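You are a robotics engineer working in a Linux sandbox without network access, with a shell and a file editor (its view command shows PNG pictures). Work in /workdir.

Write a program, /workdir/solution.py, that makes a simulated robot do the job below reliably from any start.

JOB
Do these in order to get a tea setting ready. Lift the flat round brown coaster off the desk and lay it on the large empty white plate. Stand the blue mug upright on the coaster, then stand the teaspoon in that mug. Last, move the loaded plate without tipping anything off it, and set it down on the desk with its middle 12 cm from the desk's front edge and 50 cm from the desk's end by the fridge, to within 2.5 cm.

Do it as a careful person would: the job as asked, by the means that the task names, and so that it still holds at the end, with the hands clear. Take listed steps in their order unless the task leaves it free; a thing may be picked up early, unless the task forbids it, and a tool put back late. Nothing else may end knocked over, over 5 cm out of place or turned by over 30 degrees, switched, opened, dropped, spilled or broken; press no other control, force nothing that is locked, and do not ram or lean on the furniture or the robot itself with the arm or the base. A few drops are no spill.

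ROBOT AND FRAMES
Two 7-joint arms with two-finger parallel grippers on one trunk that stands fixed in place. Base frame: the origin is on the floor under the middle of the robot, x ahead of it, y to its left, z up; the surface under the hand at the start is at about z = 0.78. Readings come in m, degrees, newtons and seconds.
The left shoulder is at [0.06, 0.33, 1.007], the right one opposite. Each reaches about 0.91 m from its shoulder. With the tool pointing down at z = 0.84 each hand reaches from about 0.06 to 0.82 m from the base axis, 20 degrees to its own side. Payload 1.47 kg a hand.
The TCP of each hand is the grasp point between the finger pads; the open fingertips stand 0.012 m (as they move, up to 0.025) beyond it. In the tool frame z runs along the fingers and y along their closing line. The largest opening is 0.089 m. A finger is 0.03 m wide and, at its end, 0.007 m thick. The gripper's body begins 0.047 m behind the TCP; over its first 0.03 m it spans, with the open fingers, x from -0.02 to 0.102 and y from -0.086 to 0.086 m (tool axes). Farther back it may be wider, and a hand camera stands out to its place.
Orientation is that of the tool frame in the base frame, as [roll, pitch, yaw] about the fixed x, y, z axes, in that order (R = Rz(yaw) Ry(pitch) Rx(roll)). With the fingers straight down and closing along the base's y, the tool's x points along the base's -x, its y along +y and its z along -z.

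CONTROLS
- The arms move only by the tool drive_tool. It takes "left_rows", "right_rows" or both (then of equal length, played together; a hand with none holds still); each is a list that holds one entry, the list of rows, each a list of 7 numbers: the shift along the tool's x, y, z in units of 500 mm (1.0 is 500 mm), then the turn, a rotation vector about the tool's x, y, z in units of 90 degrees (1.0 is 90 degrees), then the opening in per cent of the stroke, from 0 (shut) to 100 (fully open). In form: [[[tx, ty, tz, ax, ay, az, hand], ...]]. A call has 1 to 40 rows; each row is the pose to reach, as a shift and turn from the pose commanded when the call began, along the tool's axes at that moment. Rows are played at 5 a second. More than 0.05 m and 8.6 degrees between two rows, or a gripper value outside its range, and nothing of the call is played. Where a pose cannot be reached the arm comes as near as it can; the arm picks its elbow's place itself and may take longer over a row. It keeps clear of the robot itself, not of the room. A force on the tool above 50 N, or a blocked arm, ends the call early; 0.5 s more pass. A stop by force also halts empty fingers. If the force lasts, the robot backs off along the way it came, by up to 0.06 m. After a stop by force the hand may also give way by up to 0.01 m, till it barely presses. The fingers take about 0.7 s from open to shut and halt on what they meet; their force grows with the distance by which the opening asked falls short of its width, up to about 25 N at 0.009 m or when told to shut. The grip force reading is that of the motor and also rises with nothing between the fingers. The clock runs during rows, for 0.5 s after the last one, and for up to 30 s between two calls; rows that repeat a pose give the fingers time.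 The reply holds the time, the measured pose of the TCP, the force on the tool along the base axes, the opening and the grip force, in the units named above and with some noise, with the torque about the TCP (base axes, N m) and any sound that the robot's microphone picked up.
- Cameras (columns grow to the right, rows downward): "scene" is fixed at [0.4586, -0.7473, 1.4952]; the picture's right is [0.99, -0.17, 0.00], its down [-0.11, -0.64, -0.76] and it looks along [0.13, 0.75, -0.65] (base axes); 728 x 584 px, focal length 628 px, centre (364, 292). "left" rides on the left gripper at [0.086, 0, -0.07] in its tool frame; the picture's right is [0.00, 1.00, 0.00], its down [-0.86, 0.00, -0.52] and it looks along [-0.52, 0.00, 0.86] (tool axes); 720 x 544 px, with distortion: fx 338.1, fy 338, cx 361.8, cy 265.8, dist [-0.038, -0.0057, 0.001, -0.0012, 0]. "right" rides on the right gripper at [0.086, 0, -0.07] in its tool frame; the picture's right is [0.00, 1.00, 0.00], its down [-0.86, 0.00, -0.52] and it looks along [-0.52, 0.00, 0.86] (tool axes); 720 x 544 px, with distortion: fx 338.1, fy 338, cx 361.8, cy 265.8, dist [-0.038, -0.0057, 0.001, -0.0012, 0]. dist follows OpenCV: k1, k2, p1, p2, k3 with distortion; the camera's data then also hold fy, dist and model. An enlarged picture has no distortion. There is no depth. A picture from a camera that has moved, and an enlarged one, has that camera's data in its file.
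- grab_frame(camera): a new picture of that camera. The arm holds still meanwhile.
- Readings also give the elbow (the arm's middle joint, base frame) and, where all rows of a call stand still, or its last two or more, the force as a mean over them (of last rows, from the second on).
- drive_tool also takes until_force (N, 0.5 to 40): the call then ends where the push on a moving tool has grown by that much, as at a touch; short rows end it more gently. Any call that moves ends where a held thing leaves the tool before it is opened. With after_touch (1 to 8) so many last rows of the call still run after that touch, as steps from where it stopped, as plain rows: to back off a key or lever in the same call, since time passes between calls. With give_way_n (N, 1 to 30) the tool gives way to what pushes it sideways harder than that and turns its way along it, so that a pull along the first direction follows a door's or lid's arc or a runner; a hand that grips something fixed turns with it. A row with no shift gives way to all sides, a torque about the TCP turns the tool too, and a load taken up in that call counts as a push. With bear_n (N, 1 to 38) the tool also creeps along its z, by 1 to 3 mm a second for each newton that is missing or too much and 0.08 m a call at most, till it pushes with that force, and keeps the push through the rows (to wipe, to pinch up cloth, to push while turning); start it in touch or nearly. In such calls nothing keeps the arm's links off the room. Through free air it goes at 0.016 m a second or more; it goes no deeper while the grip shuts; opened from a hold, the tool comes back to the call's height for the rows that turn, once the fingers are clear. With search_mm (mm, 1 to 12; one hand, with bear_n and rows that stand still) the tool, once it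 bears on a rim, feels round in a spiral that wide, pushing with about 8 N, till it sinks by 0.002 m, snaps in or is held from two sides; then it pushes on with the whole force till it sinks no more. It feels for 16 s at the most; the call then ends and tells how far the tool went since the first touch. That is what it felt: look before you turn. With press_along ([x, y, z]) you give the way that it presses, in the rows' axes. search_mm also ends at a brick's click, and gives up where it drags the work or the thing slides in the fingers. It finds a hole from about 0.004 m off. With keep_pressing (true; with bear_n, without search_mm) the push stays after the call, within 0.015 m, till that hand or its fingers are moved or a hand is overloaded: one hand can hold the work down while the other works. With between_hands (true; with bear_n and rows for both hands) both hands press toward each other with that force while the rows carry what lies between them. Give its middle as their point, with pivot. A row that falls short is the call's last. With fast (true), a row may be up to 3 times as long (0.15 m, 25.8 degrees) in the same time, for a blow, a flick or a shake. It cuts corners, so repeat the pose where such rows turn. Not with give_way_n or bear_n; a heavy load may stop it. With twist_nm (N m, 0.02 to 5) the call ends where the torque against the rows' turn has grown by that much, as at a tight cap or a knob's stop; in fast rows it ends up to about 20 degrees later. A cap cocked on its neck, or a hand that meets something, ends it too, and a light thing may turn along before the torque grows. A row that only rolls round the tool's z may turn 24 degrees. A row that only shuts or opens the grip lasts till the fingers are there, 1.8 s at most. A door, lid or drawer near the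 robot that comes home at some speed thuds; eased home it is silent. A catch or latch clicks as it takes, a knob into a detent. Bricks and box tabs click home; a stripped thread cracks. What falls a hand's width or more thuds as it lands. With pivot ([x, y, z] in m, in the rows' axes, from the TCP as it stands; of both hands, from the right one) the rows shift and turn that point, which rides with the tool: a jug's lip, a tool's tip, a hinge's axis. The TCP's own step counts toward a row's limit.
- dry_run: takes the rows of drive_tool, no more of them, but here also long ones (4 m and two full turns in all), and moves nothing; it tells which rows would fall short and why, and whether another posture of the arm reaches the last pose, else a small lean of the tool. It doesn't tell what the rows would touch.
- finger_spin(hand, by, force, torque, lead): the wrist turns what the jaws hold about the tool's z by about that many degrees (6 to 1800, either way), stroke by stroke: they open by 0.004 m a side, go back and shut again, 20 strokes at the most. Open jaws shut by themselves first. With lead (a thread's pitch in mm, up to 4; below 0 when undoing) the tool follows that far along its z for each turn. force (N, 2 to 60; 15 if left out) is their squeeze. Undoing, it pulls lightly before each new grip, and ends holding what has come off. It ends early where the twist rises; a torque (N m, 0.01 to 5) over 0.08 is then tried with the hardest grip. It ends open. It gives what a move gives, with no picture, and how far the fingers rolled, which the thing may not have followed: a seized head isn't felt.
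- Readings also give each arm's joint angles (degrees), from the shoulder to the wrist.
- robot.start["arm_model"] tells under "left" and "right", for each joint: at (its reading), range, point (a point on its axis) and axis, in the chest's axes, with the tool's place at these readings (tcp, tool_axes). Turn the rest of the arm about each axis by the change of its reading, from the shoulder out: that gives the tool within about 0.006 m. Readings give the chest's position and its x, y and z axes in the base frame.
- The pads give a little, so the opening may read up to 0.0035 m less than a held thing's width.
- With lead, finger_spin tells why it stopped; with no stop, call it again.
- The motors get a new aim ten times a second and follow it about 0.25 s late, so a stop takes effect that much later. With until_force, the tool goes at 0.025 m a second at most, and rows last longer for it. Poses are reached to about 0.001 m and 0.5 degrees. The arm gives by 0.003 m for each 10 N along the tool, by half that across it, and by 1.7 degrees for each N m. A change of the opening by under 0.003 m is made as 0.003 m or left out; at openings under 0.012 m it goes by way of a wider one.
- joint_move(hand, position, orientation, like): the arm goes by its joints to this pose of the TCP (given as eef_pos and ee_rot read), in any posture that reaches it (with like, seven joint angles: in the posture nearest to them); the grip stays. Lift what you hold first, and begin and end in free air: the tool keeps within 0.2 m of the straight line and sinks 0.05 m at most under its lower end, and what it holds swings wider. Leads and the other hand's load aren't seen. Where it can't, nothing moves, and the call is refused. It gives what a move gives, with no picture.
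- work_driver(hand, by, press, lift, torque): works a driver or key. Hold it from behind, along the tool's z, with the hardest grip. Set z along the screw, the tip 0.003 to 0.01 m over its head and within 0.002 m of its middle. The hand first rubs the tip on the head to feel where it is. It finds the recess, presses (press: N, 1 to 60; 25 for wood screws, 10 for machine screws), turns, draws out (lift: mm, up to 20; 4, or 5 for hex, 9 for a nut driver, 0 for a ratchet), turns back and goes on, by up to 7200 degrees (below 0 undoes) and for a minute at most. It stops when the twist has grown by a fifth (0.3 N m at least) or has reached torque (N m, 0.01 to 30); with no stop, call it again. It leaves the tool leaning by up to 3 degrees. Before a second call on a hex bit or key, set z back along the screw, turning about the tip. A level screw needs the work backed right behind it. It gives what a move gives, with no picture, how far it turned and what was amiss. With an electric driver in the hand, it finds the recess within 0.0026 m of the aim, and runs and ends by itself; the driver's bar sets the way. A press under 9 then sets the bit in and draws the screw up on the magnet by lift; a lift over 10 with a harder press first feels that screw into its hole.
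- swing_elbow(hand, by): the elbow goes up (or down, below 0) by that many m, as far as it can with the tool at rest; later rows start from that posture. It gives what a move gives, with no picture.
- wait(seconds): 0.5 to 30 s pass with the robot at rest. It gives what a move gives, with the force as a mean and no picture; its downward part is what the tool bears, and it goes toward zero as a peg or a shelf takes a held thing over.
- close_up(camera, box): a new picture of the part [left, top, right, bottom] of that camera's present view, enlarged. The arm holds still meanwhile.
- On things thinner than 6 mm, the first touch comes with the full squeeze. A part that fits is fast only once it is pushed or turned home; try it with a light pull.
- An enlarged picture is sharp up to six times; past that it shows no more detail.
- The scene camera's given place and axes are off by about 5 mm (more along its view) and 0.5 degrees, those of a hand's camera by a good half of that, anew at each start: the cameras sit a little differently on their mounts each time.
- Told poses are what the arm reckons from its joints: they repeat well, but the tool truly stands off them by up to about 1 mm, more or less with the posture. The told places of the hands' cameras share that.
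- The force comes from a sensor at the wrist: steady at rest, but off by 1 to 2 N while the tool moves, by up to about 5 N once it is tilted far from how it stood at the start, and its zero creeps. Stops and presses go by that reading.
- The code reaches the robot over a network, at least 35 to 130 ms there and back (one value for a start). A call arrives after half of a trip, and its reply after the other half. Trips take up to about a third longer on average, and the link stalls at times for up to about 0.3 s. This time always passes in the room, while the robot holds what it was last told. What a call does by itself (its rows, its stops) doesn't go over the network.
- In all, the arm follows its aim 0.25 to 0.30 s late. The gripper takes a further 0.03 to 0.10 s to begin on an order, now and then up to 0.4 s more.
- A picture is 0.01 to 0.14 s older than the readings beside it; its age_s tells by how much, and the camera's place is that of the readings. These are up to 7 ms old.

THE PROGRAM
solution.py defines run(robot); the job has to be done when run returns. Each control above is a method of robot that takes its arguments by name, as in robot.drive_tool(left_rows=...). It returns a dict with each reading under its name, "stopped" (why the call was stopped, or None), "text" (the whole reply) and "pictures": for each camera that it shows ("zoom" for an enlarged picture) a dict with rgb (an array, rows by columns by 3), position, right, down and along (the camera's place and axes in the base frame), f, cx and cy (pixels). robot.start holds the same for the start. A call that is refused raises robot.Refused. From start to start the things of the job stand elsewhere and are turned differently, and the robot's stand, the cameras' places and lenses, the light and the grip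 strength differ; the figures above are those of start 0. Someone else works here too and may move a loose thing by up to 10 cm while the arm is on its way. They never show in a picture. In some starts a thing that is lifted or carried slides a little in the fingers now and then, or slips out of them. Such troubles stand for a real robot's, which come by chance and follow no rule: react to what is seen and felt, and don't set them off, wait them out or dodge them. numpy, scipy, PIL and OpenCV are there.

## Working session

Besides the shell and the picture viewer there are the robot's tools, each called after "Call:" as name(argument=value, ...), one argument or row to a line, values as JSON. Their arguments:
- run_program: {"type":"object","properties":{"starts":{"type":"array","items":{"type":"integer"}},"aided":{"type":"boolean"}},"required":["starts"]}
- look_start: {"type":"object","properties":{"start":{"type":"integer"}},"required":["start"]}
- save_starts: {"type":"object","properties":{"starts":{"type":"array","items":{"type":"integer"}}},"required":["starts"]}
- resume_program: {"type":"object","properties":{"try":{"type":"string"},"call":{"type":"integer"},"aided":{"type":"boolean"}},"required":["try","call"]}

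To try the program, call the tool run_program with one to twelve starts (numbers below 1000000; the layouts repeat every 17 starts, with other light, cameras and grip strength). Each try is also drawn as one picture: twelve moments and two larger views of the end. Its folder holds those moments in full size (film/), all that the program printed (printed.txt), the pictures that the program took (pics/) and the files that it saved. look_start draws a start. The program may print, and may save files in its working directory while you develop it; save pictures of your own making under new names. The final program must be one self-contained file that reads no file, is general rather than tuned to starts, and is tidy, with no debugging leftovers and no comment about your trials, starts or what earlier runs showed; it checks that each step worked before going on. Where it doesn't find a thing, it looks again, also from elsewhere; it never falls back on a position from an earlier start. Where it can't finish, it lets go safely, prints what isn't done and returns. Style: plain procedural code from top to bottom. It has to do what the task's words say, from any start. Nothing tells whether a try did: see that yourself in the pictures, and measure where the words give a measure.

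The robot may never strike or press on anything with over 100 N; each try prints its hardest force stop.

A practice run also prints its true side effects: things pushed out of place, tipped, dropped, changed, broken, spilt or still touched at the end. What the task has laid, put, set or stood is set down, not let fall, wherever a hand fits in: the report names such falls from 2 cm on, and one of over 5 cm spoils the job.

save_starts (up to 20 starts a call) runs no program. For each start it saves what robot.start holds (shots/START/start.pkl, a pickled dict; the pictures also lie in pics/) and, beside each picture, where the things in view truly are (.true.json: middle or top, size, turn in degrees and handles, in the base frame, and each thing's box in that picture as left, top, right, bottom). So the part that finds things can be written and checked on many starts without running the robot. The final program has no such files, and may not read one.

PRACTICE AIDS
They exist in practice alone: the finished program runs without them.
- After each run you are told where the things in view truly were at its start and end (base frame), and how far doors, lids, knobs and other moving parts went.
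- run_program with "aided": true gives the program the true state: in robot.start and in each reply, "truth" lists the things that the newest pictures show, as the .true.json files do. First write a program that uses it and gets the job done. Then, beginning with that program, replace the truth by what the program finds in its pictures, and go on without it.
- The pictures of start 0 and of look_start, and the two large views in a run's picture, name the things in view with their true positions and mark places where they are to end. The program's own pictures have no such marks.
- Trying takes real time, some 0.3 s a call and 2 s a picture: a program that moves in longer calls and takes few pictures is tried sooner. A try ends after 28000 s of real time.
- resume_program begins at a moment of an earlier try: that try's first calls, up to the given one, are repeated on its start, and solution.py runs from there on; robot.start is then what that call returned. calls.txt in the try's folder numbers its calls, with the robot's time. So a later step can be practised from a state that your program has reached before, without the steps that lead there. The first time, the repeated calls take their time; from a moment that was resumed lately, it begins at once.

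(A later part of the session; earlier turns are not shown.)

```bash
cd /workdir; cat dev/p0_head.py dev/p1_see.py
```

```text
"""Tea setting: coaster onto the plate, mug onto the coaster, teaspoon into the mug, plate to its place.

The coaster is wider than the jaws, so it is carried between the lower pads of both hands. The mug is
pinched by its wall, the teaspoon by the end of its handle, and the loaded plate by its rim with both hands.
Lengths are in metres, angles in degrees, and places in the base frame unless said otherwise.
"""
import cv2
import numpy as np
from scipy.optimize import least_squares
from scipy.spatial.transform import Rotation

HANDS = ("left", "right")
UP = np.array([0.0, 0.0, 1.0])

FROM_FRONT, FROM_END = 0.12, 0.50
DESK_HEIGHT, DESK_DEPTH, EDGE_ROUNDING = 0.78, 0.68, 0.003
WORK_AREA = (0.28, 1.06, -0.72, 0.66)
COASTER_R, COASTER_H = 0.050, 0.006
PLATE_R, PLATE_H, PLATE_FLOOR = 0.099, 0.020, 0.006
MUG_R, MUG_H, WALL_R, HANDLE_R = 0.039, 0.095, 0.0375, 0.077
MUG_BASE = PLATE_FLOOR + COASTER_H
SPOON_L = 0.140

CLEAR, HOVER, CARRY = 0.25, 0.125, 0.035
ATTEMPTS = 8
STROKE = 0.0888
FINGER_W = 0.030

# What is known during one run: the robot, its last readings, and where things were last seen.
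S = {}


class GiveUp(Exception):
    """A step could not be done."""


# ---------------------------------------------------------------- geometry

def unit(v):
    return np.asarray(v, float) / np.linalg.norm(v)


def heading(yaw):
    return np.array([np.cos(np.radians(yaw)), np.sin(np.radians(yaw)), 0.0])


def bearing(v):
    return float(np.degrees(np.arctan2(v[1], v[0])))


def wrap(angle):
    return (angle + 180.0) % 360.0 - 180.0


def turn(axis, angle):
    return cv2.Rodrigues(np.asarray(axis, float) * np.radians(angle))[0]


def at(place, height):
    """The point that high above the desk."""
    return np.array([place[0], place[1], S["desk"] + height])


def apart(a, b):
    return float(np.hypot(a[0] - b[0], a[1] - b[1]))


def tilted(yaw, tilt):
    """Tool axes with the fingers swung from straight down toward yaw, the camera ahead and on top."""
    return turn(UP, yaw) @ turn([0, 1, 0], -tilt) @ np.diag([1.0, -1.0, -1.0])


def tip_length(opening):
    """How far the fingertips stand beyond the TCP; they swing on links as they shut."""
    return np.sqrt(0.055 ** 2 - (opening / 2 - 0.0089) ** 2) - 0.030


# ---------------------------------------------------------------- readings and the arm's model

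def pose(hand):
    r = S["readings"]
    return (np.array(r[hand + "_eef_pos"], float),
            Rotation.from_euler("xyz", r[hand + "_ee_rot"], degrees=True).as_matrix())


def reading(hand, name):
    return np.array(S["readings"][hand + "_" + name], float)


def load_arms(start):
    axes, chest = np.array(start["chest axes"]).T, np.array(start["chest position"])
    S["arm"] = {}
    for hand in HANDS:
        m = start["arm_model"][hand]
        u, _, v = np.linalg.svd(axes @ np.array(m["tool_axes"]).T)
        S["arm"][hand] = {"at": np.array(m["at"]), "range": np.array(m["range"]),
                          "axis": [unit(axes @ a) for a in m["axis"]],
                          "point": [axes @ p + chest for p in m["point"]],
                          "tcp": axes @ m["tcp"] + chest, "tool": u @ v}


def forward(hand, joints):
    """The tool's place and axes, and each joint's axis and point, at these joint angles."""
    arm = S["arm"][hand]
    rot, shift, axes, points = np.eye(3), np.zeros(3), [], []
    for axis, point, change in zip(arm["axis"], arm["point"], joints - arm["at"]):
        axes.append(rot @ axis)
        points.append(rot @ point + shift)
        step = turn(axis, change)
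        shift = shift + rot @ (point - step @ point)
        rot = rot @ step
    return rot @ arm["tcp"] + shift, rot @ arm["tool"], np.array(axes), np.array(points)


def shoulder(hand):
    return S["arm"][hand]["point"][0]


def side_of(hand):
    return 1 if hand == "left" else -1


def other(hand):
    return HANDS[hand == "left"]


def posture(hand, p, R):
    """Joint angles that reach a pose with the elbow up and the wrist as little wound as can be."""
    arm, outward = S["arm"][hand], bearing(p - shoulder(hand))
    roll = np.clip(wrap(outward - 90 - bearing(R[:, 1])), -160, 160)
    rest = np.array([outward * arm["axis"][0][2], 5, 0, 110, 0, 60, roll])

    def misfit(joints):
        tcp, tool = forward(hand, joints)[:2]
        return np.r_[100 * (tcp - p), 20 * (tool - R).ravel(), (joints - rest) * (0, 0, 0.01, 0, 0.002, 0, 0)]

    return least_squares(misfit, rest, bounds=(arm["range"] + (12, -12)).T, max_nfev=40).x


def spare_reach(hand, p, R):
    """How much farther the arm could stretch its wrist with the tool at this pose."""
    d = p - 0.2468 * R[:, 2] - shoulder(hand)
    ahead = d @ R[:, 2]
    return 0.6488 - np.hypot(ahead, np.linalg.norm(d - ahead * R[:, 2]) - 0.076)


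# ---------------------------------------------------------------- pictures

def project(pic, points):
    """Pixels of points; those behind the camera land far outside the picture."""
    d = np.asarray(points, float) - pic["position"]
    depth = np.maximum(d @ pic["along"], 1e-3)
    x, y = d @ pic["right"] / depth, d @ pic["down"] / depth
    if pic.get("dist") is not None:
        k1, k2, p1, p2, k3 = pic["dist"]
        r2 = np.minimum(x * x + y * y, 2.5)
        k = 1 + k1 * r2 + k2 * r2 ** 2 + k3 * r2 ** 3
        a, b = np.clip(x, -2, 2), np.clip(y, -2, 2)
        x, y = x * k + 2 * p1 * a * b + p2 * (r2 + 2 * a * a), y * k + p1 * (r2 + 2 * b * b) + 2 * p2 * a * b
    pixels = np.stack([pic["cx"] + pic["f"] * x, pic["cy"] + pic.get("fy", pic["f"]) * y], -1)
    return np.clip(pixels, -9000, 9000)


def hand_parts(opening):
    """Corners of the convex parts of a hand, in the tool frame: fingers, links, body, camera."""
    half, tip = opening / 2, tip_length(opening)
    parts = []
    for s in (1, -1):
        finger = [(half - 0.001, tip + 0.001), (half + 0.008, tip + 0.001), (half - 0.001, tip - 0.04),
                  (half + 0.014, tip - 0.04)]
        links = [(half, tip - 0.036), (half + 0.016, tip - 0.03), (half + 0.043, tip - 0.058),
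                 (half + 0.04, -0.06), (half / 2, -0.055)]
        for outline in (finger, links):
            parts.append([(x, s * y, z) for x in (-0.0165, 0.0165) for y, z in outline])
    parts.append([(x, y, z) for x in (-0.022, 0.022) for y in (-0.06, 0.06) for z in (-0.046, -0.06)])
    parts.append([(x, y, z) for x in (-0.06, 0.04) for y in (-0.05, 0.05) for z in (-0.07, -0.17)])
    parts.append([(x, y, z) for x in (0.03, 0.108) for y in (-0.022, 0.022) for z in (-0.05, -0.11)])
    return [np.array(p) for p in parts]


def unhidden(pic, camera):
    """Mask of the pixels that the robot itself does not cover."""
    mask = np.ones(pic["rgb"].shape[:2], np.uint8)
    cube = np.array([(x, y, z) for x in (-1, 1) for y in (-1, 1) for z in (-1, 1)])
    for hand in HANDS:
        p, R = pose(hand)
        parts = [p + part @ R.T for part in hand_parts(float(reading(hand, "opening")))]
        if hand == camera:
            parts = parts[:5]
        else:
            chain = [*forward(hand, reading(hand, "joint angles"))[3][[0, 3, 4, 6]], p - 0.18 * R[:, 2]]
            parts += [np.vstack([a + 0.055 * cube, b + 0.055 * cube]) for a, b in zip(chain, chain[1:])]
        for part in parts:
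            part = part[(part - pic["position"]) @ pic["along"] > 0.01]
            if len(part) > 2:
                cv2.fillConvexPoly(mask, cv2.convexHull(project(pic, part).astype(np.int32)), 0)
    return cv2.erode(mask, np.ones((9, 9), np.uint8), borderType=cv2.BORDER_CONSTANT, borderValue=0)


def grid(area, step, height, pad=0.0):
    x, y = np.meshgrid(np.arange(area[0] - pad, area[1] + pad, step),
                       np.arange(area[2] - pad, area[3] + pad, step), indexing="ij")
    return np.stack([x, y, np.full_like(x, S["desk"] + height)], -1)


def sample(pic, points):
    """Colours at an array (rows, columns, 3) of points, and which of them are in plain view."""
    pixels = project(pic, points).astype(np.float32)
    return (cv2.remap(pic["colour"], pixels, None, cv2.INTER_LINEAR, borderMode=cv2.BORDER_REPLICATE),
            cv2.remap(pic["free"], pixels, None, cv2.INTER_NEAREST).astype(np.float32))


def develop(pic, camera):
    """Add log brightness, redness and blueness, each taken against the desk as that camera shows it."""
    pic = {k: np.asarray(v) if isinstance(v, list) else v for k, v in pic.items()}
    r, g, b = cv2.split(np.log(cv2.GaussianBlur(pic["rgb"].astype(np.float32), (0, 0), 0.8) + 2))
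    pic["colour"] = cv2.merge([(r + g + b) / 3, r - g, b - g])
    pic["free"] = unhidden(pic, camera)
    if camera not in S["desk colour"]:
        colour, seen = sample(pic, grid((0.42, 0.9, -0.4, 0.45), 0.005, 0))
        if seen.mean() > 0.1:
            S["desk colour"][camera] = np.median(colour[seen > 0], axis=0)
    pic["colour"] -= S["desk colour"].get(camera, np.median(pic["colour"], axis=(0, 1)))
    return pic


def ramp(x, low, high):
    return np.clip((x - low) / (high - low), 0, 1).astype(np.float32)


def spread(image, kernel):
    return cv2.filter2D(image, -1, kernel.astype(np.float32), borderType=cv2.BORDER_CONSTANT)


def offsets(reach, step):
    n = int(reach / step) + 1
    return np.mgrid[-n:n + 1, -n:n + 1] * step


def ring_mean(value, seen, inner, outer, step):
    """Mean of value over the visible part of a ring about each cell, and the visible share of that ring."""
    r = np.hypot(*offsets(outer, step))
    kernel = (r >= inner) & (r <= outer)
    kernel = kernel / kernel.sum()
    share = spread(seen, kernel)
    return spread(value * seen, kernel) / np.maximum(share, 0.15), share


def circle_votes(colour, seen, radius, step, contrast):
    """For each cell, how much of the visible circle about it runs along an edge."""
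    smooth = cv2.GaussianBlur(colour * np.float32([1, 1.5, 1.5]), (0, 0), 0.9)
    gx, gy = cv2.Sobel(smooth, -1, 0, 1) / 8, cv2.Sobel(smooth, -1, 1, 0) / 8
    size = np.sqrt((gx * gx + gy * gy).sum(-1)) + 1e-6
    weight = seen * size / (size + contrast) / size ** 2
    x, y = offsets(radius + 3 * step, step)
    kernel = np.exp(-((np.hypot(x, y) - radius) / (1.2 * step)) ** 2)
    kernel /= kernel.sum()
    twice = 2 * np.arctan2(y, x)
    votes = (spread((gx * gx - gy * gy).sum(-1) * weight, kernel * np.cos(twice))
             + spread(2 * (gx * gy).sum(-1) * weight, kernel * np.sin(twice)))
    return votes / np.maximum(spread(seen, kernel), 0.3)


def on_desk(points, margin):
    """Which points lie over the desk, at least margin inside its front edge, its end and the wall."""
    d = points - S["corner"]
    depth = d @ S["inward"]
    return (depth > margin) & (depth < DESK_DEPTH - margin) & (d @ S["along"] > margin)


def within(points, area):
    x, y = points[..., 0], points[..., 1]
    return (x >= area[0]) & (x <= area[1]) & (y >= area[2]) & (y <= area[3]) & on_desk(points, 0.0)


def peak(points, score):
    best = np.unravel_index(np.argmax(score), score.shape)
    return {"at": points[best], "score": float(score[best])}


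# ---------------------------------------------------------------- finding things
# Each finder searches an area of one picture and gives the best match with a score of up to 1.

def find_coaster(pic, area, step, base=0.0):
    points = grid(area, step, base + COASTER_H / 2, COASTER_R + 0.02)
    colour, seen = sample(pic, points)
    cork = ramp(colour[..., 1], 0.07, 0.17) * ramp(-colour[..., 2], 0.08, 0.2)
    inside, share = ring_mean(cork, seen, 0, COASTER_R - 0.003, step)
    outside, _ = ring_mean(cork, seen, COASTER_R + 0.005, COASTER_R + 0.015, step)
    edge = circle_votes(cv2.merge([cork] * 3), seen, COASTER_R, step, 0.15)
    score = (inside - outside) * ramp(share, 0.2, 0.4) * (0.5 + edge.clip(0, 0.7) / 1.4)
    return peak(points, score * within(points, area))


def find_plate(pic, area, step, base=0.0):
    points = grid(area, step, base + PLATE_H - 0.001, PLATE_R + 0.03)
    colour, seen = sample(pic, points)
    tint = cv2.GaussianBlur(colour[..., 2], (0, 0), 0.002 / step)
    plain = ramp(-np.abs(colour[..., 1]), -0.16, -0.08) * ramp(-np.abs(tint - 0.07), -0.25, -0.15)
    inside, share = ring_mean(tint, seen * plain, PLATE_R - 0.025, PLATE_R - 0.004, step)
    outside, _ = ring_mean(tint, seen * plain, PLATE_R + 0.004, PLATE_R + 0.025, step)
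    score = (ramp(inside - outside, 0.0, 0.05) * ramp(share, 0.1, 0.3)
             * circle_votes(colour, seen, PLATE_R, step, 0.008))
    return peak(points, score * within(points, area))


def blueness(colour):
    return colour[..., 2] - colour[..., 1]


def find_mouth(pic, area, step, base=0.0, walled=False):
    """The round white mouth of the upright mug; walled also asks for the blue wall below it."""
    points = grid(area, step, base + MUG_H, MUG_R + 0.01)
    colour, seen = sample(pic, points)
    tinted, _ = ring_mean(ramp(blueness(colour), 0.3, 0.55), seen, 0, MUG_R - 0.008, step)
    rim = circle_votes(colour, seen, MUG_R - 0.0015, step, 0.02) * (1 - tinted) * within(points, area)
    if not walled:
        return peak(points, rim)
    cells = np.argsort(-rim, axis=None)[:4000]
    tops = points.reshape(-1, 3)[cells]
    facing = np.arctan2(*(pic["position"] - tops).T[[1, 0]])[:, None] + np.radians(np.arange(-50, 51, 20))
    ring = MUG_R * np.stack([np.cos(facing), np.sin(facing), 0 * facing], -1)
    colour, seen = sample(pic, np.hstack([tops[:, None] + ring - UP * down for down in (0.015, 0.04, 0.06, 0.08)]))
    blue = (ramp(blueness(colour), 0.6, 1.0) * seen).sum(1) / np.maximum(seen.sum(1), 6)
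    return peak(tops, rim.ravel()[cells] * blue)


def find_mug(pic, area, step, base=0.0):
    """The upright mug. Close to where it is known to be its mouth is enough, as the wall hardly shows from above."""
    return find_mouth(pic, area, step, base, walled=area[1] - area[0] > 0.15)


def find_wall(pic, area, step, base=0.0):
    """The upright mug from the side, by the two edges of its blue wall."""
    tops = grid(area, step, base + MUG_H).reshape(-1, 3)
    x, y, _ = (tops - pic["position"]).T
    score = within(tops, area)
    for side in (1, -1):
        edge = np.arctan2(y, x) + side * np.arccos(-WALL_R / np.maximum(np.hypot(x, y), WALL_R))
        outward = np.stack([np.cos(edge), np.sin(edge), 0 * edge], -1)
        strips = [np.stack([tops + (WALL_R + way * margin) * outward - UP * down
                            for margin in (0.0007, 0.002, 0.005) for down in np.arange(0.01, 0.08, 0.008)], 1)
                  for way in (-1, 1)]
        inside, outside = (ramp(blueness(sample(pic, strip)[0]), 0.3, 0.9).mean(1) for strip in strips)
        score = score * np.sqrt((inside - outside).clip(0))
    return peak(tops, score)


def handle_votes(pic, top):
    """For each of 72 bearings, the evidence that the mug's handle points that way."""
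    arc = np.radians(np.arange(-60, 61, 15))
    out, down = MUG_R + 0.032 * np.cos(arc), 0.042 - 0.027 * np.sin(arc)
    points = top + np.array([np.outer(out, heading(a)) - np.outer(down, UP) for a in range(0, 360, 5)])
    colour, seen = sample(pic, points)
    body = [top + (MUG_R + 0.004) * heading(a) - UP * z for a in range(0, 360, 20) for z in (-0.002, MUG_H)]
    outline = cv2.convexHull(project(pic, body).astype(np.float32))
    clear = [[cv2.pointPolygonTest(outline, (float(u), float(v)), False) < 0 for u, v in row]
             for row in project(pic, points)]
    return ((ramp(blueness(colour), 0.25, 0.6) - 0.4) * seen * clear).mean(1)


def streak_in_mug(pic, top):
    """The strength of the edges that run outward in the mouth seen from above; an empty mug shows only rings."""
    x, y = offsets(MUG_R, 0.001)
    light = cv2.GaussianBlur(sample(pic, top + np.stack([x, y, 0 * x], -1))[0][..., 0], (0, 0), 1.0)
    (gx, gy), r = np.gradient(light), np.hypot(x, y) + 1e-9
    return float(np.percentile((np.abs(gx * y - gy * x) / r)[r < 0.027], 97))


def spoon_shape(x, y, grow=0.0):
    """Bowl and handle of the teaspoon, with its middle at the origin and the bowl toward +x."""
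    bowl = ((x - 0.047) / (0.023 + grow)) ** 2 + (y / (0.0145 + grow)) ** 2 < 1
    handle = (x > -SPOON_L / 2 - grow) & (x < 0.026) & (np.abs(y) < 0.003 - 0.02 * x + grow)
    return bowl, handle & ~bowl


def find_spoon(pic, area, step, base=0.0, yaws=range(0, 360, 6)):
    """The lying teaspoon: a spoon-shaped patch of glints and dark streaks, other than the plate's rim and shadow."""
    points = grid(area, step, base + 0.007, SPOON_L / 2 + 0.03)
    colour, seen = sample(pic, points)
    from_plate = np.linalg.norm((points - S["last"]["plate"])[..., :2], axis=-1)
    seen *= on_desk(points, 0.006) & (np.abs(from_plate - PLATE_R - 0.006) > 0.011)
    light = np.clip(colour[..., 0] * 60 + 160, 0, 255).astype(np.uint8)
    ground = cv2.medianBlur(light, int(0.025 / step) * 2 + 1).astype(np.float32)
    streaks = cv2.morphologyEx(light, cv2.MORPH_GRADIENT, np.ones((3, 3), np.uint8)) / 60
    odd = np.maximum(ramp(np.abs(light - ground) / 60, 0.07, 0.25), ramp(streaks, 0.12, 0.35)) * seen
    foreign = np.maximum.reduce([odd, ramp(np.abs(blueness(colour)), 0.25, 0.45), ramp(160 - ground, 50, 70)])
    foreign = foreign * seen + 0.25 * (1 - seen)
    x, y = offsets(SPOON_L / 2 + 0.03, step)
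    wanted, hits = within(points, area), []
    for yaw in yaws:
        c, s, _ = heading(yaw)
        u, v = c * x + s * y, c * y - s * x
        bowl, handle = spoon_shape(u, v)
        border = np.any(spoon_shape(u, v, 0.02), 0) & ~np.any(spoon_shape(u, v, 0.005), 0)
        ends = (np.abs(v) < 0.006) & (np.abs(np.abs(u) - SPOON_L / 2 - 0.017) < 0.011)
        score = (np.sqrt((spread(odd, bowl / bowl.sum()) * spread(odd, handle / handle.sum())).clip(0))
                 - spread(foreign, border / border.sum() + 0.4 * ends / ends.sum()))
        hits.append(dict(peak(points, score * wanted), yaw=float(yaw)))
    return max(hits, key=lambda hit: hit["score"])


def find_edge(pic, start, outward, length, span):
    """The straight edge of the desk that is met going from start toward the bearing outward.

    The edge is followed over span to either side. It gives a point on it, its outward bearing and a score.
    """
    step, best = 0.002, {"score": -1.0}
    out, side = np.meshgrid(np.arange(0, length, step), np.arange(-span, span, 2 * step), indexing="ij")
    for yaw in outward + np.arange(-15, 15.1, 0.5):
        points = at(start, 0) + out[..., None] * heading(yaw) + side[..., None] * heading(yaw + 90)
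        colour, seen = sample(pic, points)
        colour = cv2.blur(colour, (3, 1))
        inner, outer = colour[:-3], colour[3:]
        desk = ramp(-np.abs(inner[..., 1:]).sum(-1), -0.25, -0.12) * ramp(inner[..., 0], -1.0, -0.6)
        change = np.maximum(inner[..., 0] - outer[..., 0], 1.5 * np.abs(inner - outer)[..., 1:].sum(-1))
        both = seen[:-3] * seen[3:]
        count = np.maximum(both.sum(1), 0.4 * both.shape[1])
        score = (desk * change / (change + 0.15) * both).sum(1) / count
        row = int(np.argmax(score))
        if score[row] > best["score"]:
            best = {"at": at(start, 0) + heading(yaw) * (row + 1.5) * step, "yaw": yaw, "score": float(score[row])}
    return best


def map_clutter(pics):
    """Heights, cell by cell, of what all pictures agree on: blue things, dark flat things and dark brown bottles."""
    def agreed(test, height):
        points = grid(WORK_AREA, 0.01, height)
        colour, seen = map(np.array, zip(*(sample(pic, points) for pic in pics)))
        return (test(colour) | (seen == 0)).all(0) & (seen.sum(0) >= 2) & on_desk(points, 0.02)

    def widened(mask, cells):
        solid = cv2.erode(mask.astype(np.uint8), np.ones((2, 2), np.uint8))
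        return cv2.dilate(solid, cv2.getStructuringElement(cv2.MORPH_ELLIPSE, (2 * cells + 1,) * 2))

    layers = [agreed(lambda c: blueness(c) > 0.25, h) * (h + 0.005) for h in np.arange(0.005, 0.06, 0.01)]
    dark = agreed(lambda c: (c[..., 0] < -0.45) & (c[..., 1] < 0.05), 0.003)
    brown = np.any([agreed(lambda c: (c[..., 0] < -0.35) & (c[..., 1] > 0.08), h) for h in (0.005, 0.02, 0.035)], 0)
    return np.max([*layers, 0.012 * widened(dark, 1), 0.22 * widened(brown, 2)], 0)
```

```bash
cd /workdir; cat dev/p2_move.py
```

```text
# ---------------------------------------------------------------- moving

def call(control, **arguments):
    reply = getattr(S["robot"], control)(**arguments)
    if "left_eef_pos" in reply:
        S["readings"] = reply
    return reply


def gap(a, b):
    """Distance and angle between two poses."""
    return np.linalg.norm(a[0] - b[0]), np.degrees(Rotation.from_matrix(a[1].T @ b[1]).magnitude())


def blend(a, b, s):
    swing = Rotation.from_matrix(a[1].T @ b[1]).as_rotvec()
    return a[0] + s * (b[0] - a[0]), a[1] @ Rotation.from_rotvec(s * swing).as_matrix()


def play(steps, openings, **options):
    """Play up to 40 steps {hand: pose} as one call and keep track of the commanded poses.

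    Gives the reason why the hands did not arrive, or None.
    """
    rows = {}
    for hand in steps[0]:
        p0, R0 = S["aim"][hand]
        rows[hand + "_rows"] = [[
            [*(R0.T @ (step[hand][0] - p0) / 0.5).tolist(),
             *(Rotation.from_matrix(R0.T @ step[hand][1]).as_rotvec(degrees=True) / 90).tolist(),
             float(np.clip(100 * opening[hand] / STROKE, 0, 100))] for step, opening in zip(steps, openings)]]
    try:
        trouble = stopped = call("drive_tool", **rows, **options)["stopped"]
    except S["robot"].Refused:
        return "refused"
    for hand in steps[0]:
        now, aim = pose(hand), steps[-1][hand]
        if stopped:
            line = [S["aim"][hand]] + [step[hand] for step in steps]
            line = [blend(a, b, s) for a, b in zip(line, line[1:]) for s in np.linspace(0, 1, 11)]
            aim = min(line, key=lambda q: np.dot(gap(q, now), (1, 0.0005)))
        off, angle = gap(aim, now)
        if off > 0.007 or angle > 3:
            aim, trouble = now, trouble or "fell short"
        S["aim"][hand], S["opening"][hand] = aim, openings[-1][hand]
    return trouble


def glide(path, speed=0.2, spin=35.0, opening=None, rest=0, **options):
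    """Follow path(s) -> {hand: pose} from s = 0 to 1, easing in and out; the grip may change on the way."""
    probe = [path(s) for s in np.linspace(0, 1, 6)]
    seconds = max(np.max(np.sum([gap(a[hand], b[hand]) for a, b in zip(probe, probe[1:])], 0) / (speed, spin))
                  for hand in probe[0])
    count = int(np.ceil(max(1.0, 5 * 1.3 * seconds)))
    ramp_up = np.minimum(1, np.minimum(np.arange(count) + 1, count - np.arange(count)) / (1 + 0.2 * count))
    steps = [path(s) for s in [*(np.cumsum(ramp_up) / ramp_up.sum()), *[1.0] * rest]]
    openings = [{hand: S["opening"][hand] if opening is None else opening for hand in probe[0]}] * len(steps)
    for first in range(0, len(steps), 40):
        trouble = play(steps[first:first + 40], openings[first:first + 40], **options)
        if trouble:
            return trouble
    return None


def move(goals, **options):
    """Go straight to {hand: pose}."""
    start = dict(S["aim"])
    return glide(lambda s: {hand: blend(start[hand], goal, s) for hand, goal in goals.items()}, **options)


def shifted(poses, by):
    return {hand: (p + by, R) for hand, (p, R) in poses.items()}


def shift(hands, by, **options):
    return move(shifted({hand: S["aim"][hand] for hand in hands}, np.asarray(by, float)), **options)


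def grip(hands, opening):
    return shift(hands, np.zeros(3), opening=opening, rest=2)


def creep(goals, force=5.0, **options):
    """Go slowly to {hand: pose}; a touch on the way ends it."""
    return move(goals, speed=0.025, until_force=force, **options)


def feel_down(hands, distance, force=3.0):
    """Go down slowly until something is touched, and tell whether it was."""
    return bool(shift(hands, -UP * distance, speed=0.018, until_force=force))


def holds(hand):
    """Whether the shut fingers have something between them."""
    return S["opening"][hand] == 0 and reading(hand, "opening") > 0.0015


def rise(hands):
    """Go straight up, clear of everything on the desk; a stretched arm draws back as it needs to."""
    for _ in range(3):
        goals = {}
        for hand in hands:
            p, R = S["aim"][hand]
            if p[2] < S["desk"] + CLEAR - 0.015:
                p = at(p, CLEAR)
                goals[hand] = (p + heading(bearing(shoulder(hand) - p)) * max(0, 0.02 - spare_reach(hand, p, R)), R)
        if not goals:
            return
        move(goals, speed=0.15)
    raise GiveUp("a hand does not come free")


def swing(hand, p, R):
    """Go to a pose high over the desk by the joints, or by rows where the joints find no way."""
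    try:
        stopped = call("joint_move", hand=hand, position=p.tolist(), like=posture(hand, p, R).tolist(),
                       orientation=Rotation.from_matrix(R).as_euler("xyz", degrees=True).tolist())["stopped"]
    except S["robot"].Refused:
        return move({hand: (p, R)})
    S["aim"][hand] = pose(hand) if stopped else (p, R)
    return stopped


def travel(goals, opening):
    """Bring the empty hands from above to {hand: pose}, no lower than HOVER. Gives the trouble, or None."""
    rise(goals)
    order = list(goals)
    if len(order) == 2 and goals["right"][0][1] < S["aim"]["right"][0][1]:
        order.reverse()
    for hand in order:
        p, R = goals[hand]
        swing(hand, at(p, max(CLEAR, p[2] - S["desk"])), R)
    return move(goals, speed=0.15, opening=opening, rest=1)


# ---------------------------------------------------------------- looking

# Places from which a parked hand's camera sees the desk: ahead, to its own side, tilt, and lean toward the middle.
LOOKOUTS = ((0.42, 0.38, 40, 18), (0.55, 0.25, 45, 0), (0.42, 0.36, 22, 0), (0.58, 0.40, 20, 10))

# For each thing its finder, and the score that is needed in a wide search and in a narrow one.
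FINDERS = {"coaster": (find_coaster, 0.5, 0.4), "plate": (find_plate, 0.4, 0.3), "mug": (find_mug, 0.3, 0.52),
           "mug's wall": (find_wall, 0.4, 0.4), "teaspoon": (find_spoon, 0.63, 0.58)}


def park(hands, lookout=LOOKOUTS[0]):
    ahead, aside, tilt, lean = lookout
    goals = {hand: (at((ahead, aside * side_of(hand)), 0.34), turn(heading(0), -side_of(hand) * lean) @ tilted(0, tilt))
             for hand in hands}
    goals = {hand: goal for hand, goal in goals.items() if np.dot(gap(goal, S["aim"][hand]), (1, 0.002)) > 0.01}
    if goals:
        travel(goals, STROKE)


def look(*cameras):
    return [develop(call("grab_frame", camera=camera)["pictures"][camera], camera) for camera in cameras]


def survey(lookout=LOOKOUTS[0]):
    park(HANDS, lookout)
    S["views"] = look("left", "right", "scene")
    S["clutter"] = map_clutter(S["views"])


def spot(name, pics, near=None, reach=0.05, **options):
    """Where the pictures show that thing, within reach of near or anywhere on the desk; None if nowhere."""
    finder, in_passing, up_close = FINDERS[name]
    area = WORK_AREA if near is None else (near[0] - reach, near[0] + reach, near[1] - reach, near[1] + reach)
    step, needed = (0.0025, in_passing) if area[1] - area[0] > 0.15 else (0.0012, up_close)
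    hits = [dict(finder(pic, area, step, **options), camera=pic["position"]) for pic in pics]
    hits = [hit for hit in hits if hit["score"] > needed]
    if not hits:
        return None
    hits = max(([hit for hit in hits if apart(hit["at"], one["at"]) < 0.04] for one in hits),
               key=lambda agreeing: sum(hit["score"] ** 2 for hit in agreeing))
    weights = [hit["score"] ** 2 / (0.05 + np.linalg.norm(hit["camera"] - hit["at"]) ** 2) ** 2 for hit in hits]
    return dict(hits[np.argmax(weights)], at=np.average([hit["at"] for hit in hits], 0, weights))


def search(name, **options):
    """Find a thing in the last survey, else from the other lookouts; round about its last place, if it has one."""
    for lookout in (None, *LOOKOUTS[1:]):
        if lookout:
            survey(lookout)
        found = spot(name, S["views"], S["last"].get(name), 0.15 if name == "plate" else 0.35, **options)
        if found:
            found = spot(name, S["views"], found["at"], 0.04, **options) or found
            S["last"][name] = found["at"]
            return found
    raise GiveUp("the " + name + " is not to be seen")


def nearer_hand(place):
    return min(HANDS, key=lambda hand: apart(place, shoulder(hand)))


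def look_down(place):
    """A picture from straight above that place."""
    hand = nearer_hand(place)
    yaw = bearing(place - shoulder(hand))
    travel({hand: (at(place, CLEAR) - 0.038 * heading(yaw), tilted(yaw, 31))}, STROKE)
    return look(hand)


def drift(name, hand, before, **options):
    """How far a thing has moved since the parked hand's camera saw it at before; None if it is not seen."""
    now = before and spot(name, look(hand), before["at"], 0.12 if name == "plate" else 0.05, **options)
    return now["at"] - before["at"] if now else None


def measure_desk():
    """Find the desk's front edge and its end by the fridge, and from them the plate's goal."""
    for lookout in ((0.42, 0.36, 25, 0), (0.48, 0.45, 15, 0), (0.54, 0.30, 30, -10)):
        park(["left"], lookout)
        pic, = look("left")
        front = find_edge(pic, (0.6, 0.2), 180, 0.4, 0.3)
        end = find_edge(pic, front["at"] - 0.27 * heading(front["yaw"]), front["yaw"] - 90, 0.7, 0.17)
        if min(front["score"], end["score"]) > 0.3 and abs(wrap(front["yaw"] - end["yaw"] - 90)) < 4:
            break
    else:
        raise GiveUp("the desk's edges are not to be seen")
    S["inward"], S["along"] = -heading(front["yaw"]), heading(front["yaw"] + 90)
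    S["corner"] = front["at"] + S["along"] * ((end["at"] - front["at"]) @ S["along"]) - EDGE_ROUNDING * S["inward"]
    S["goal"] = S["corner"] + FROM_FRONT * S["inward"] + FROM_END * S["along"]
```

```bash
cd /workdir; sed -n 1,300p dev/p3_job.py
```

```text
# ---------------------------------------------------------------- choosing how to take hold

def strain(poses):
    """Cost of poses: 0 with the arms half bent, 1 at full stretch or folded up, and steeply more beyond."""
    cost = 0.0
    for hand, (p, R) in poses.items():
        spare = spare_reach(hand, p, R)
        cost += max(0, 1 - spare / 0.05) ** 2 + 400 * max(0, 0.005 - spare) + max(0, spare - 0.38) / 0.08
    return cost


def skin(poses, opening):
    """Points all over the hands and wrists, a little outside them."""
    half, tip = opening / 2, tip_length(opening)
    rings = [(tip, 0.015, half + 0.007), (-0.01, 0.016, half + 0.016), (-0.04, 0.016, half + 0.04),
             (-0.07, 0.03, 0.055), (-0.1, 0.05, 0.05), (-0.13, 0.045, 0.045), (-0.17, 0.045, 0.045),
             (-0.21, 0.05, 0.05), (-0.25, 0.05, 0.05)]
    points = [((x + 0.01) * np.cos(a), (y + 0.01) * np.sin(a), z)
              for z, x, y in rings for a in np.radians(np.arange(0, 360, 30))]
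    points += [(x, y, z) for x in (0.07, 0.115) for y in (-0.028, 0.028) for z in (-0.04, -0.075, -0.11)]
    return np.vstack([p + np.array(points) @ R.T for p, R in poses.values()])


def crowding(points, posts=()):
    """How many points lie in the clutter or in a post (place, radius, height)."""
    height = points[:, 2] - S["desk"]
    cells = np.rint((points[:, :2] - WORK_AREA[::2]) / 0.01).astype(int).clip(0, np.array(S["clutter"].shape) - 1)
    inside = np.maximum(height, 0) < S["clutter"][tuple(cells.T)]
    for place, radius, top in posts:
        inside |= (np.hypot(*(points - place).T[:2]) < radius) & (height < top)
    return int(inside.sum())


def handle_bearing(top, pics):
    """Which way the handle of the mug with its mouth at top points."""
    base = top[2] - S["desk"] - MUG_H
    mouths = [spot("mug", [pic], top, 0.025, base=base) for pic in pics]
    return 5.0 * np.argmax(sum(handle_votes(pic, mouth["at"]) for pic, mouth in zip(pics, mouths) if mouth))


def mug_posts(top):
    height = top[2] - S["desk"] + 0.005
    return [(top, MUG_R + 0.005, height), (top + 0.058 * heading(handle_bearing(top, S["views"])), 0.022, height)]


# ---------------------------------------------------------------- both hands round a flat thing

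def new_hold(name, place, radius, lean, opening, **more):
    """Both hands leaning away from place, the ends of their lower pads at radius from it and height over the desk.

    Their cameras face yaw; splay moves both round toward the robot, pitch tips the far side up, and left and
    right are what each hand felt the desk's height to be off by.
    """
    return {"name": name, "place": at(place, 0), "height": 0.0, "radius": radius, "lean": lean, "opening": opening,
            "yaw": 0.0, "splay": 0.0, "pitch": 0.0, "left": 0.0, "right": 0.0, **more}


def pair(hold, **changes):
    h = {**hold, **changes}
    poses, tip = {}, turn(heading(h["yaw"] + 90), -h["pitch"])
    for hand in HANDS:
        side = side_of(hand)
        facing = h["yaw"] + side * h["splay"]
        R = turn(heading(facing), -side * h["lean"]) @ tilted(facing, 0)
        p = h["radius"] * heading(facing + side * 90) - R @ (0, -side * h["opening"] / 2, tip_length(h["opening"]))
        poses[hand] = (at(h["place"], h["height"] + h[hand]) + tip @ p, tip @ R)
    return poses


def best_hold(choices, cost):
    """The cheapest hold that leaves the arms' rolling joints room to either side."""
    ranked = sorted(choices, key=cost)
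    for hold in ranked[:20]:
        if all(np.abs(posture(hand, p, R)[[2, 4, 6]]).max() < 130 for hand, (p, R) in pair(hold).items()):
            return hold
    return ranked[0]


def steer(hold, changes, **options):
    """Change a hold smoothly, and note in it how far that went. Gives the trouble, or None."""
    def between(s):
        return {key: hold[key] + s * (value - hold[key]) for key, value in changes.items()}

    trouble = glide(lambda s: pair(hold, **between(s)), **options)
    hold.update(min(map(between, np.linspace(1, 0, 101 if trouble else 1)),
                    key=lambda part: gap(pair(hold, **part)["left"], S["aim"]["left"])[0]))
    return trouble


def locate(hold):
    """Where both hands see what they reach round. From low down the loaded plate is told by the mug on it."""
    pics = look(*HANDS)
    if hold["name"] == "plate" and hold["height"] < HOVER:
        seen = spot("mug's wall", pics, hold["place"] + hold["load"], base=MUG_BASE)
        return seen and seen["at"] - hold["load"]
    seen = spot(hold["name"], pics, hold["place"])
    return seen and seen["at"]


def settle_pair(hold):
    """Bring both open hands down beside a thing until each feels the desk; False if the thing is not there."""
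    hold["height"] = HOVER
    if travel(pair(hold), hold["opening"]):
        return False
    for height, tolerance in ((0.045, 0.02), (0.016, 0.014)):
        place = locate(hold)
        if place is None or apart(place, hold["place"]) > tolerance:
            return False
        if steer(hold, {"place": at(place, 0), "height": height}, speed=0.025, until_force=6):
            return False
    for hand in HANDS:
        if not feel_down([hand], 0.022):
            return False
        hold[hand] = S["aim"][hand][0][2] - pair(hold, height=0.0)[hand][0][2]
    hold["height"] = 0.0
    place = locate(hold)
    return abs(hold["left"] - hold["right"]) < 0.003 and place is not None and apart(place, hold["place"]) < 0.008


def squeeze(hold):
    """The force with which the hands press toward each other, but for the sensors' zero."""
    return float((reading("left", "ft_force") - reading("right", "ft_force")) @ heading(hold["yaw"] + 90)) / 2


def weight(hands):
    return -sum(reading(hand, "ft_force")[2] for hand in hands)


# ---------------------------------------------------------------- the coaster

COASTER_LEAN, COASTER_OPENING, COASTER_SQUEEZE = 28.0, 0.025, 6.0
TOO_AWKWARD = 3.0


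def awkwardness(hold, posts):
    poses = pair(hold)
    return strain(poses) + crowding(skin(poses, hold["opening"]), posts)


def choose_coaster_hold(place, support, posts, wish=0.0):
    """The hold with which both hands best reach round a coaster there; over the plate they may pitch to reach."""
    height, pitches = (0.015, range(0, 21, 4)) if support == "plate" else (0.0, [0])
    choices = (new_hold("coaster", place, COASTER_R + 0.016, COASTER_LEAN, COASTER_OPENING,
                        height=height, yaw=yaw, pitch=pitch) for yaw in range(-60, 61, 5) for pitch in pitches)
    return best_hold(choices, lambda h: awkwardness(h, posts) + h["pitch"] / 12 + abs(h["yaw"] - wish) / 100)


def choose_better_place(place, radius, support, posts):
    """A place close by, with a free way to it, where both hands have room for the coaster."""
    outline = np.array([(radius + 0.005) * heading(a) for a in range(0, 360, 15)])

    def cost(there):
        swept = np.vstack([at(place + s * (there - place), 0.004) + outline for s in (0.25, 0.5, 0.75, 1)])
        return (awkwardness(choose_coaster_hold(there, support, posts), posts) + crowding(swept, posts)
                + np.sum(~on_desk(swept, 0.01)) + 10 * apart(there, place))

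    return min((place + way * heading(a) for way in (0.05, 0.1) for a in range(0, 360, 30)), key=cost)


def slide(name, place, target, posts):
    """Draw the coaster by its middle, or the empty plate by its slope, to target under the shut fingertips."""
    hand, way = nearer_hand(place), at(target, 0) - at(place, 0)
    tip, lead = np.array([-FINGER_W / 2, 0, tip_length(0)]), 0.06 * unit(way) * (name == "plate")

    def cost(R):
        poses = [{hand: (at(there + lead, 0.006) - R @ tip, R)} for there in (place, target)]
        return sum(strain(p) + crowding(skin(p, 0), posts) for p in poses)

    R = min((tilted(bearing(place - shoulder(hand)) + off, tilt) for tilt in (15, 30, 45, 55) for off in (0, -30, 30)),
            key=cost)
    if travel({hand: (at(place + lead, HOVER) - R @ tip, R)}, 0):
        return
    seen = spot(name, look(hand), place)
    if seen and not creep({hand: (at(seen["at"] + lead, 0.03) - R @ tip, R)}) and feel_down([hand], 0.029):
        shift([hand], way + 0.006 * unit(way), speed=0.03, bear_n=6, press_along=(-R[2]).tolist())
        S["last"][name] = target


def squeeze_coaster(hold):
    """Bring the lowered hands together until they press on the coaster, and tell whether they do."""
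    hold["slack"], radius = squeeze(hold), COASTER_R - 0.004
    for _ in range(3):
        steer(hold, {"radius": radius}, speed=0.02, rest=2)
        missing = COASTER_SQUEEZE - (squeeze(hold) - hold["slack"])
        if missing < 1.5:
            return True
        radius -= min(0.003, missing / 1300)
    return False


def lower_coaster(hold):
    steer(hold, {"height": -0.002}, speed=0.018, until_force=3)


def carry_coaster(hold, plate, posts):
    """Lift the squeezed coaster and lower it onto the middle of the plate, and tell whether it rests there."""
    for _ in range(5):
        if hold["height"] < CARRY and steer(hold, {"height": CARRY}, speed=0.04, rest=2):
            return False
        end = choose_coaster_hold(plate, "plate", posts, hold["yaw"])
        way = [pair(hold, place=hold["place"] + s * (plate - hold["place"]),
                    yaw=hold["yaw"] + s * (end["yaw"] - hold["yaw"])) for s in np.linspace(0.1, 0.9, 9)]
        over = {key: end[key] for key in ("place", "yaw", "pitch")}
        low = {"height": CARRY + COASTER_R * np.sin(np.radians(end["pitch"])) / 2}
        blocked = any(crowding(skin(poses, COASTER_OPENING), posts) for poses in way)
        for changes in [{"height": HOVER}, over, low] if blocked else [{**over, **low}]:
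            if squeeze(hold) - hold["slack"] < 1.5 or steer(hold, changes, speed=0.1, spin=20, rest=2):
                return False
        seen = spot("plate", look(*HANDS), plate, 0.12)
        if seen is None or apart(seen["at"], plate) < 0.004:
            lower_coaster(hold)
            seen = spot("plate", look(*HANDS), plate, 0.12)
            if seen is None or apart(seen["at"], plate) < 0.012:
                return True
        plate = S["last"]["plate"] = seen["at"]
    return False


def lay_coaster():
    for attempt in range(ATTEMPTS):
        plate, coaster = search("plate")["at"], search("coaster")["at"]
        if apart(coaster, plate) < 0.013 + 0.002 * attempt:
            return
        mug = mug_posts(search("mug")["at"])
        around = mug + [(plate, PLATE_R, PLATE_H)]
        hold = choose_coaster_hold(coaster, "desk", around)
        if apart(coaster, plate) < PLATE_R:
            slide("coaster", coaster, plate, mug)
        elif awkwardness(hold, around) > TOO_AWKWARD:
            slide("coaster", coaster, choose_better_place(coaster, COASTER_R, "desk", around), around)
        elif awkwardness(choose_coaster_hold(plate, "plate", mug), mug) > TOO_AWKWARD:
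            slide("plate", plate, choose_better_place(plate, PLATE_R, "plate", mug + [(coaster, 0.07, 0.006)]), mug)
        elif settle_pair(hold):
            if squeeze_coaster(hold) and not carry_coaster(hold, plate, mug):
                lower_coaster(hold)
            steer(hold, {"radius": hold["radius"] + 0.012, "height": hold["height"] + 0.003}, speed=0.02)
            S["last"]["coaster"] = hold["place"]
        survey()
    raise GiveUp("the coaster would not go onto the plate")


# ---------------------------------------------------------------- the mug

MUG_OPENING, MUG_OVER_RIM = 0.036, 0.044


def mug_hand(top, yaw, tilt, side, short=0.0):
    """Tool pose that pinches the mug's wall at its left (side 1) or right, as deep as its round mouth allows."""
    sin, cos = np.sin(np.radians(tilt)), np.cos(np.radians(tilt))
    chord = 0.041
    sunk = min(0.032, (chord - FINGER_W * cos) / sin if chord * cos > FINGER_W else chord * sin)
    corner = top + side * 0.033 * heading(yaw + 90) + (sunk * sin - chord / 2 - short) * heading(yaw) - UP * sunk * cos
    R = tilted(yaw, tilt)
    return corner - R @ (-FINGER_W / 2, 0, tip_length(0.01)), R


def choose_mug_hold(top, handle, target, hands=HANDS):
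    """The hand, bearing, tilt, side and shortfall that reach both the mug and the target and keep off the handle."""
    def cost(choice):
        hand, yaw, tilt, side, short = choice
        there = bearing(target - shoulder(hand))
        return (strain({hand: mug_hand(top + UP * 0.02, yaw, tilt, side, short)})
                + strain({hand: mug_hand(at(target, MUG_H + CARRY), there, tilt, side)})
                + max(0, 75 - abs(wrap(yaw + side * 90 - handle))) / 8 + tilt / 80 + short * 40
                + abs(wrap(yaw - bearing(top - shoulder(hand)))) / 100 + apart(top, shoulder(hand)))

    return min(((hand, bearing(top - shoulder(hand)) + off, tilt, side, short) for hand in hands
                for off in (-30, -15, 0, 15, 30) for tilt in (20, 35, 50, 60) for side in (1, -1)
                for short in (0.0, 0.009)), key=cost)


def choose_mug_turn(hand, foot, handle, target):
    """The turn on the way that leaves the handle pointing ahead or back, clear of where the plate will be held."""
    R = S["aim"][hand][1]
    straight = wrap(bearing(target - shoulder(hand)) - bearing(R[:, 1]) - 90)

    def cost(angle):
        turned = turn(UP, angle) @ R
        return (strain({hand: (at(target, CARRY) - turned @ foot, turned)}) + abs(angle - straight) / 100
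                + 3 * max(0, abs(heading(handle + angle)[1]) - 0.6))

    return min(straight + np.arange(-45, 46, 5), key=cost)


def take_mug(hand, top, handle, target):
    """Pinch the mug's wall and lift it.

    Gives its foot in the tool frame, the opening of the pinch and the handle's bearing, or None.
    """
    base = top[2] - S["desk"] - MUG_H
    _, yaw, tilt, side, short = choose_mug_hold(top, handle, target, [hand])
    p, R = mug_hand(top, yaw, max(tilt, 45), 0)
    if travel({hand: (p - 0.11 * heading(yaw) + UP * 0.1, R)}, MUG_OPENING):
        return None
    for height, tolerance in ((0.05, 0.025), (0.033, 0.012), (0.0, 0.006)):
        pics = look(hand)
        seen = spot("mug", pics, top, base=base)
        if seen is None or apart(seen["at"], top) > tolerance:
            return None
        top = seen["at"]
```

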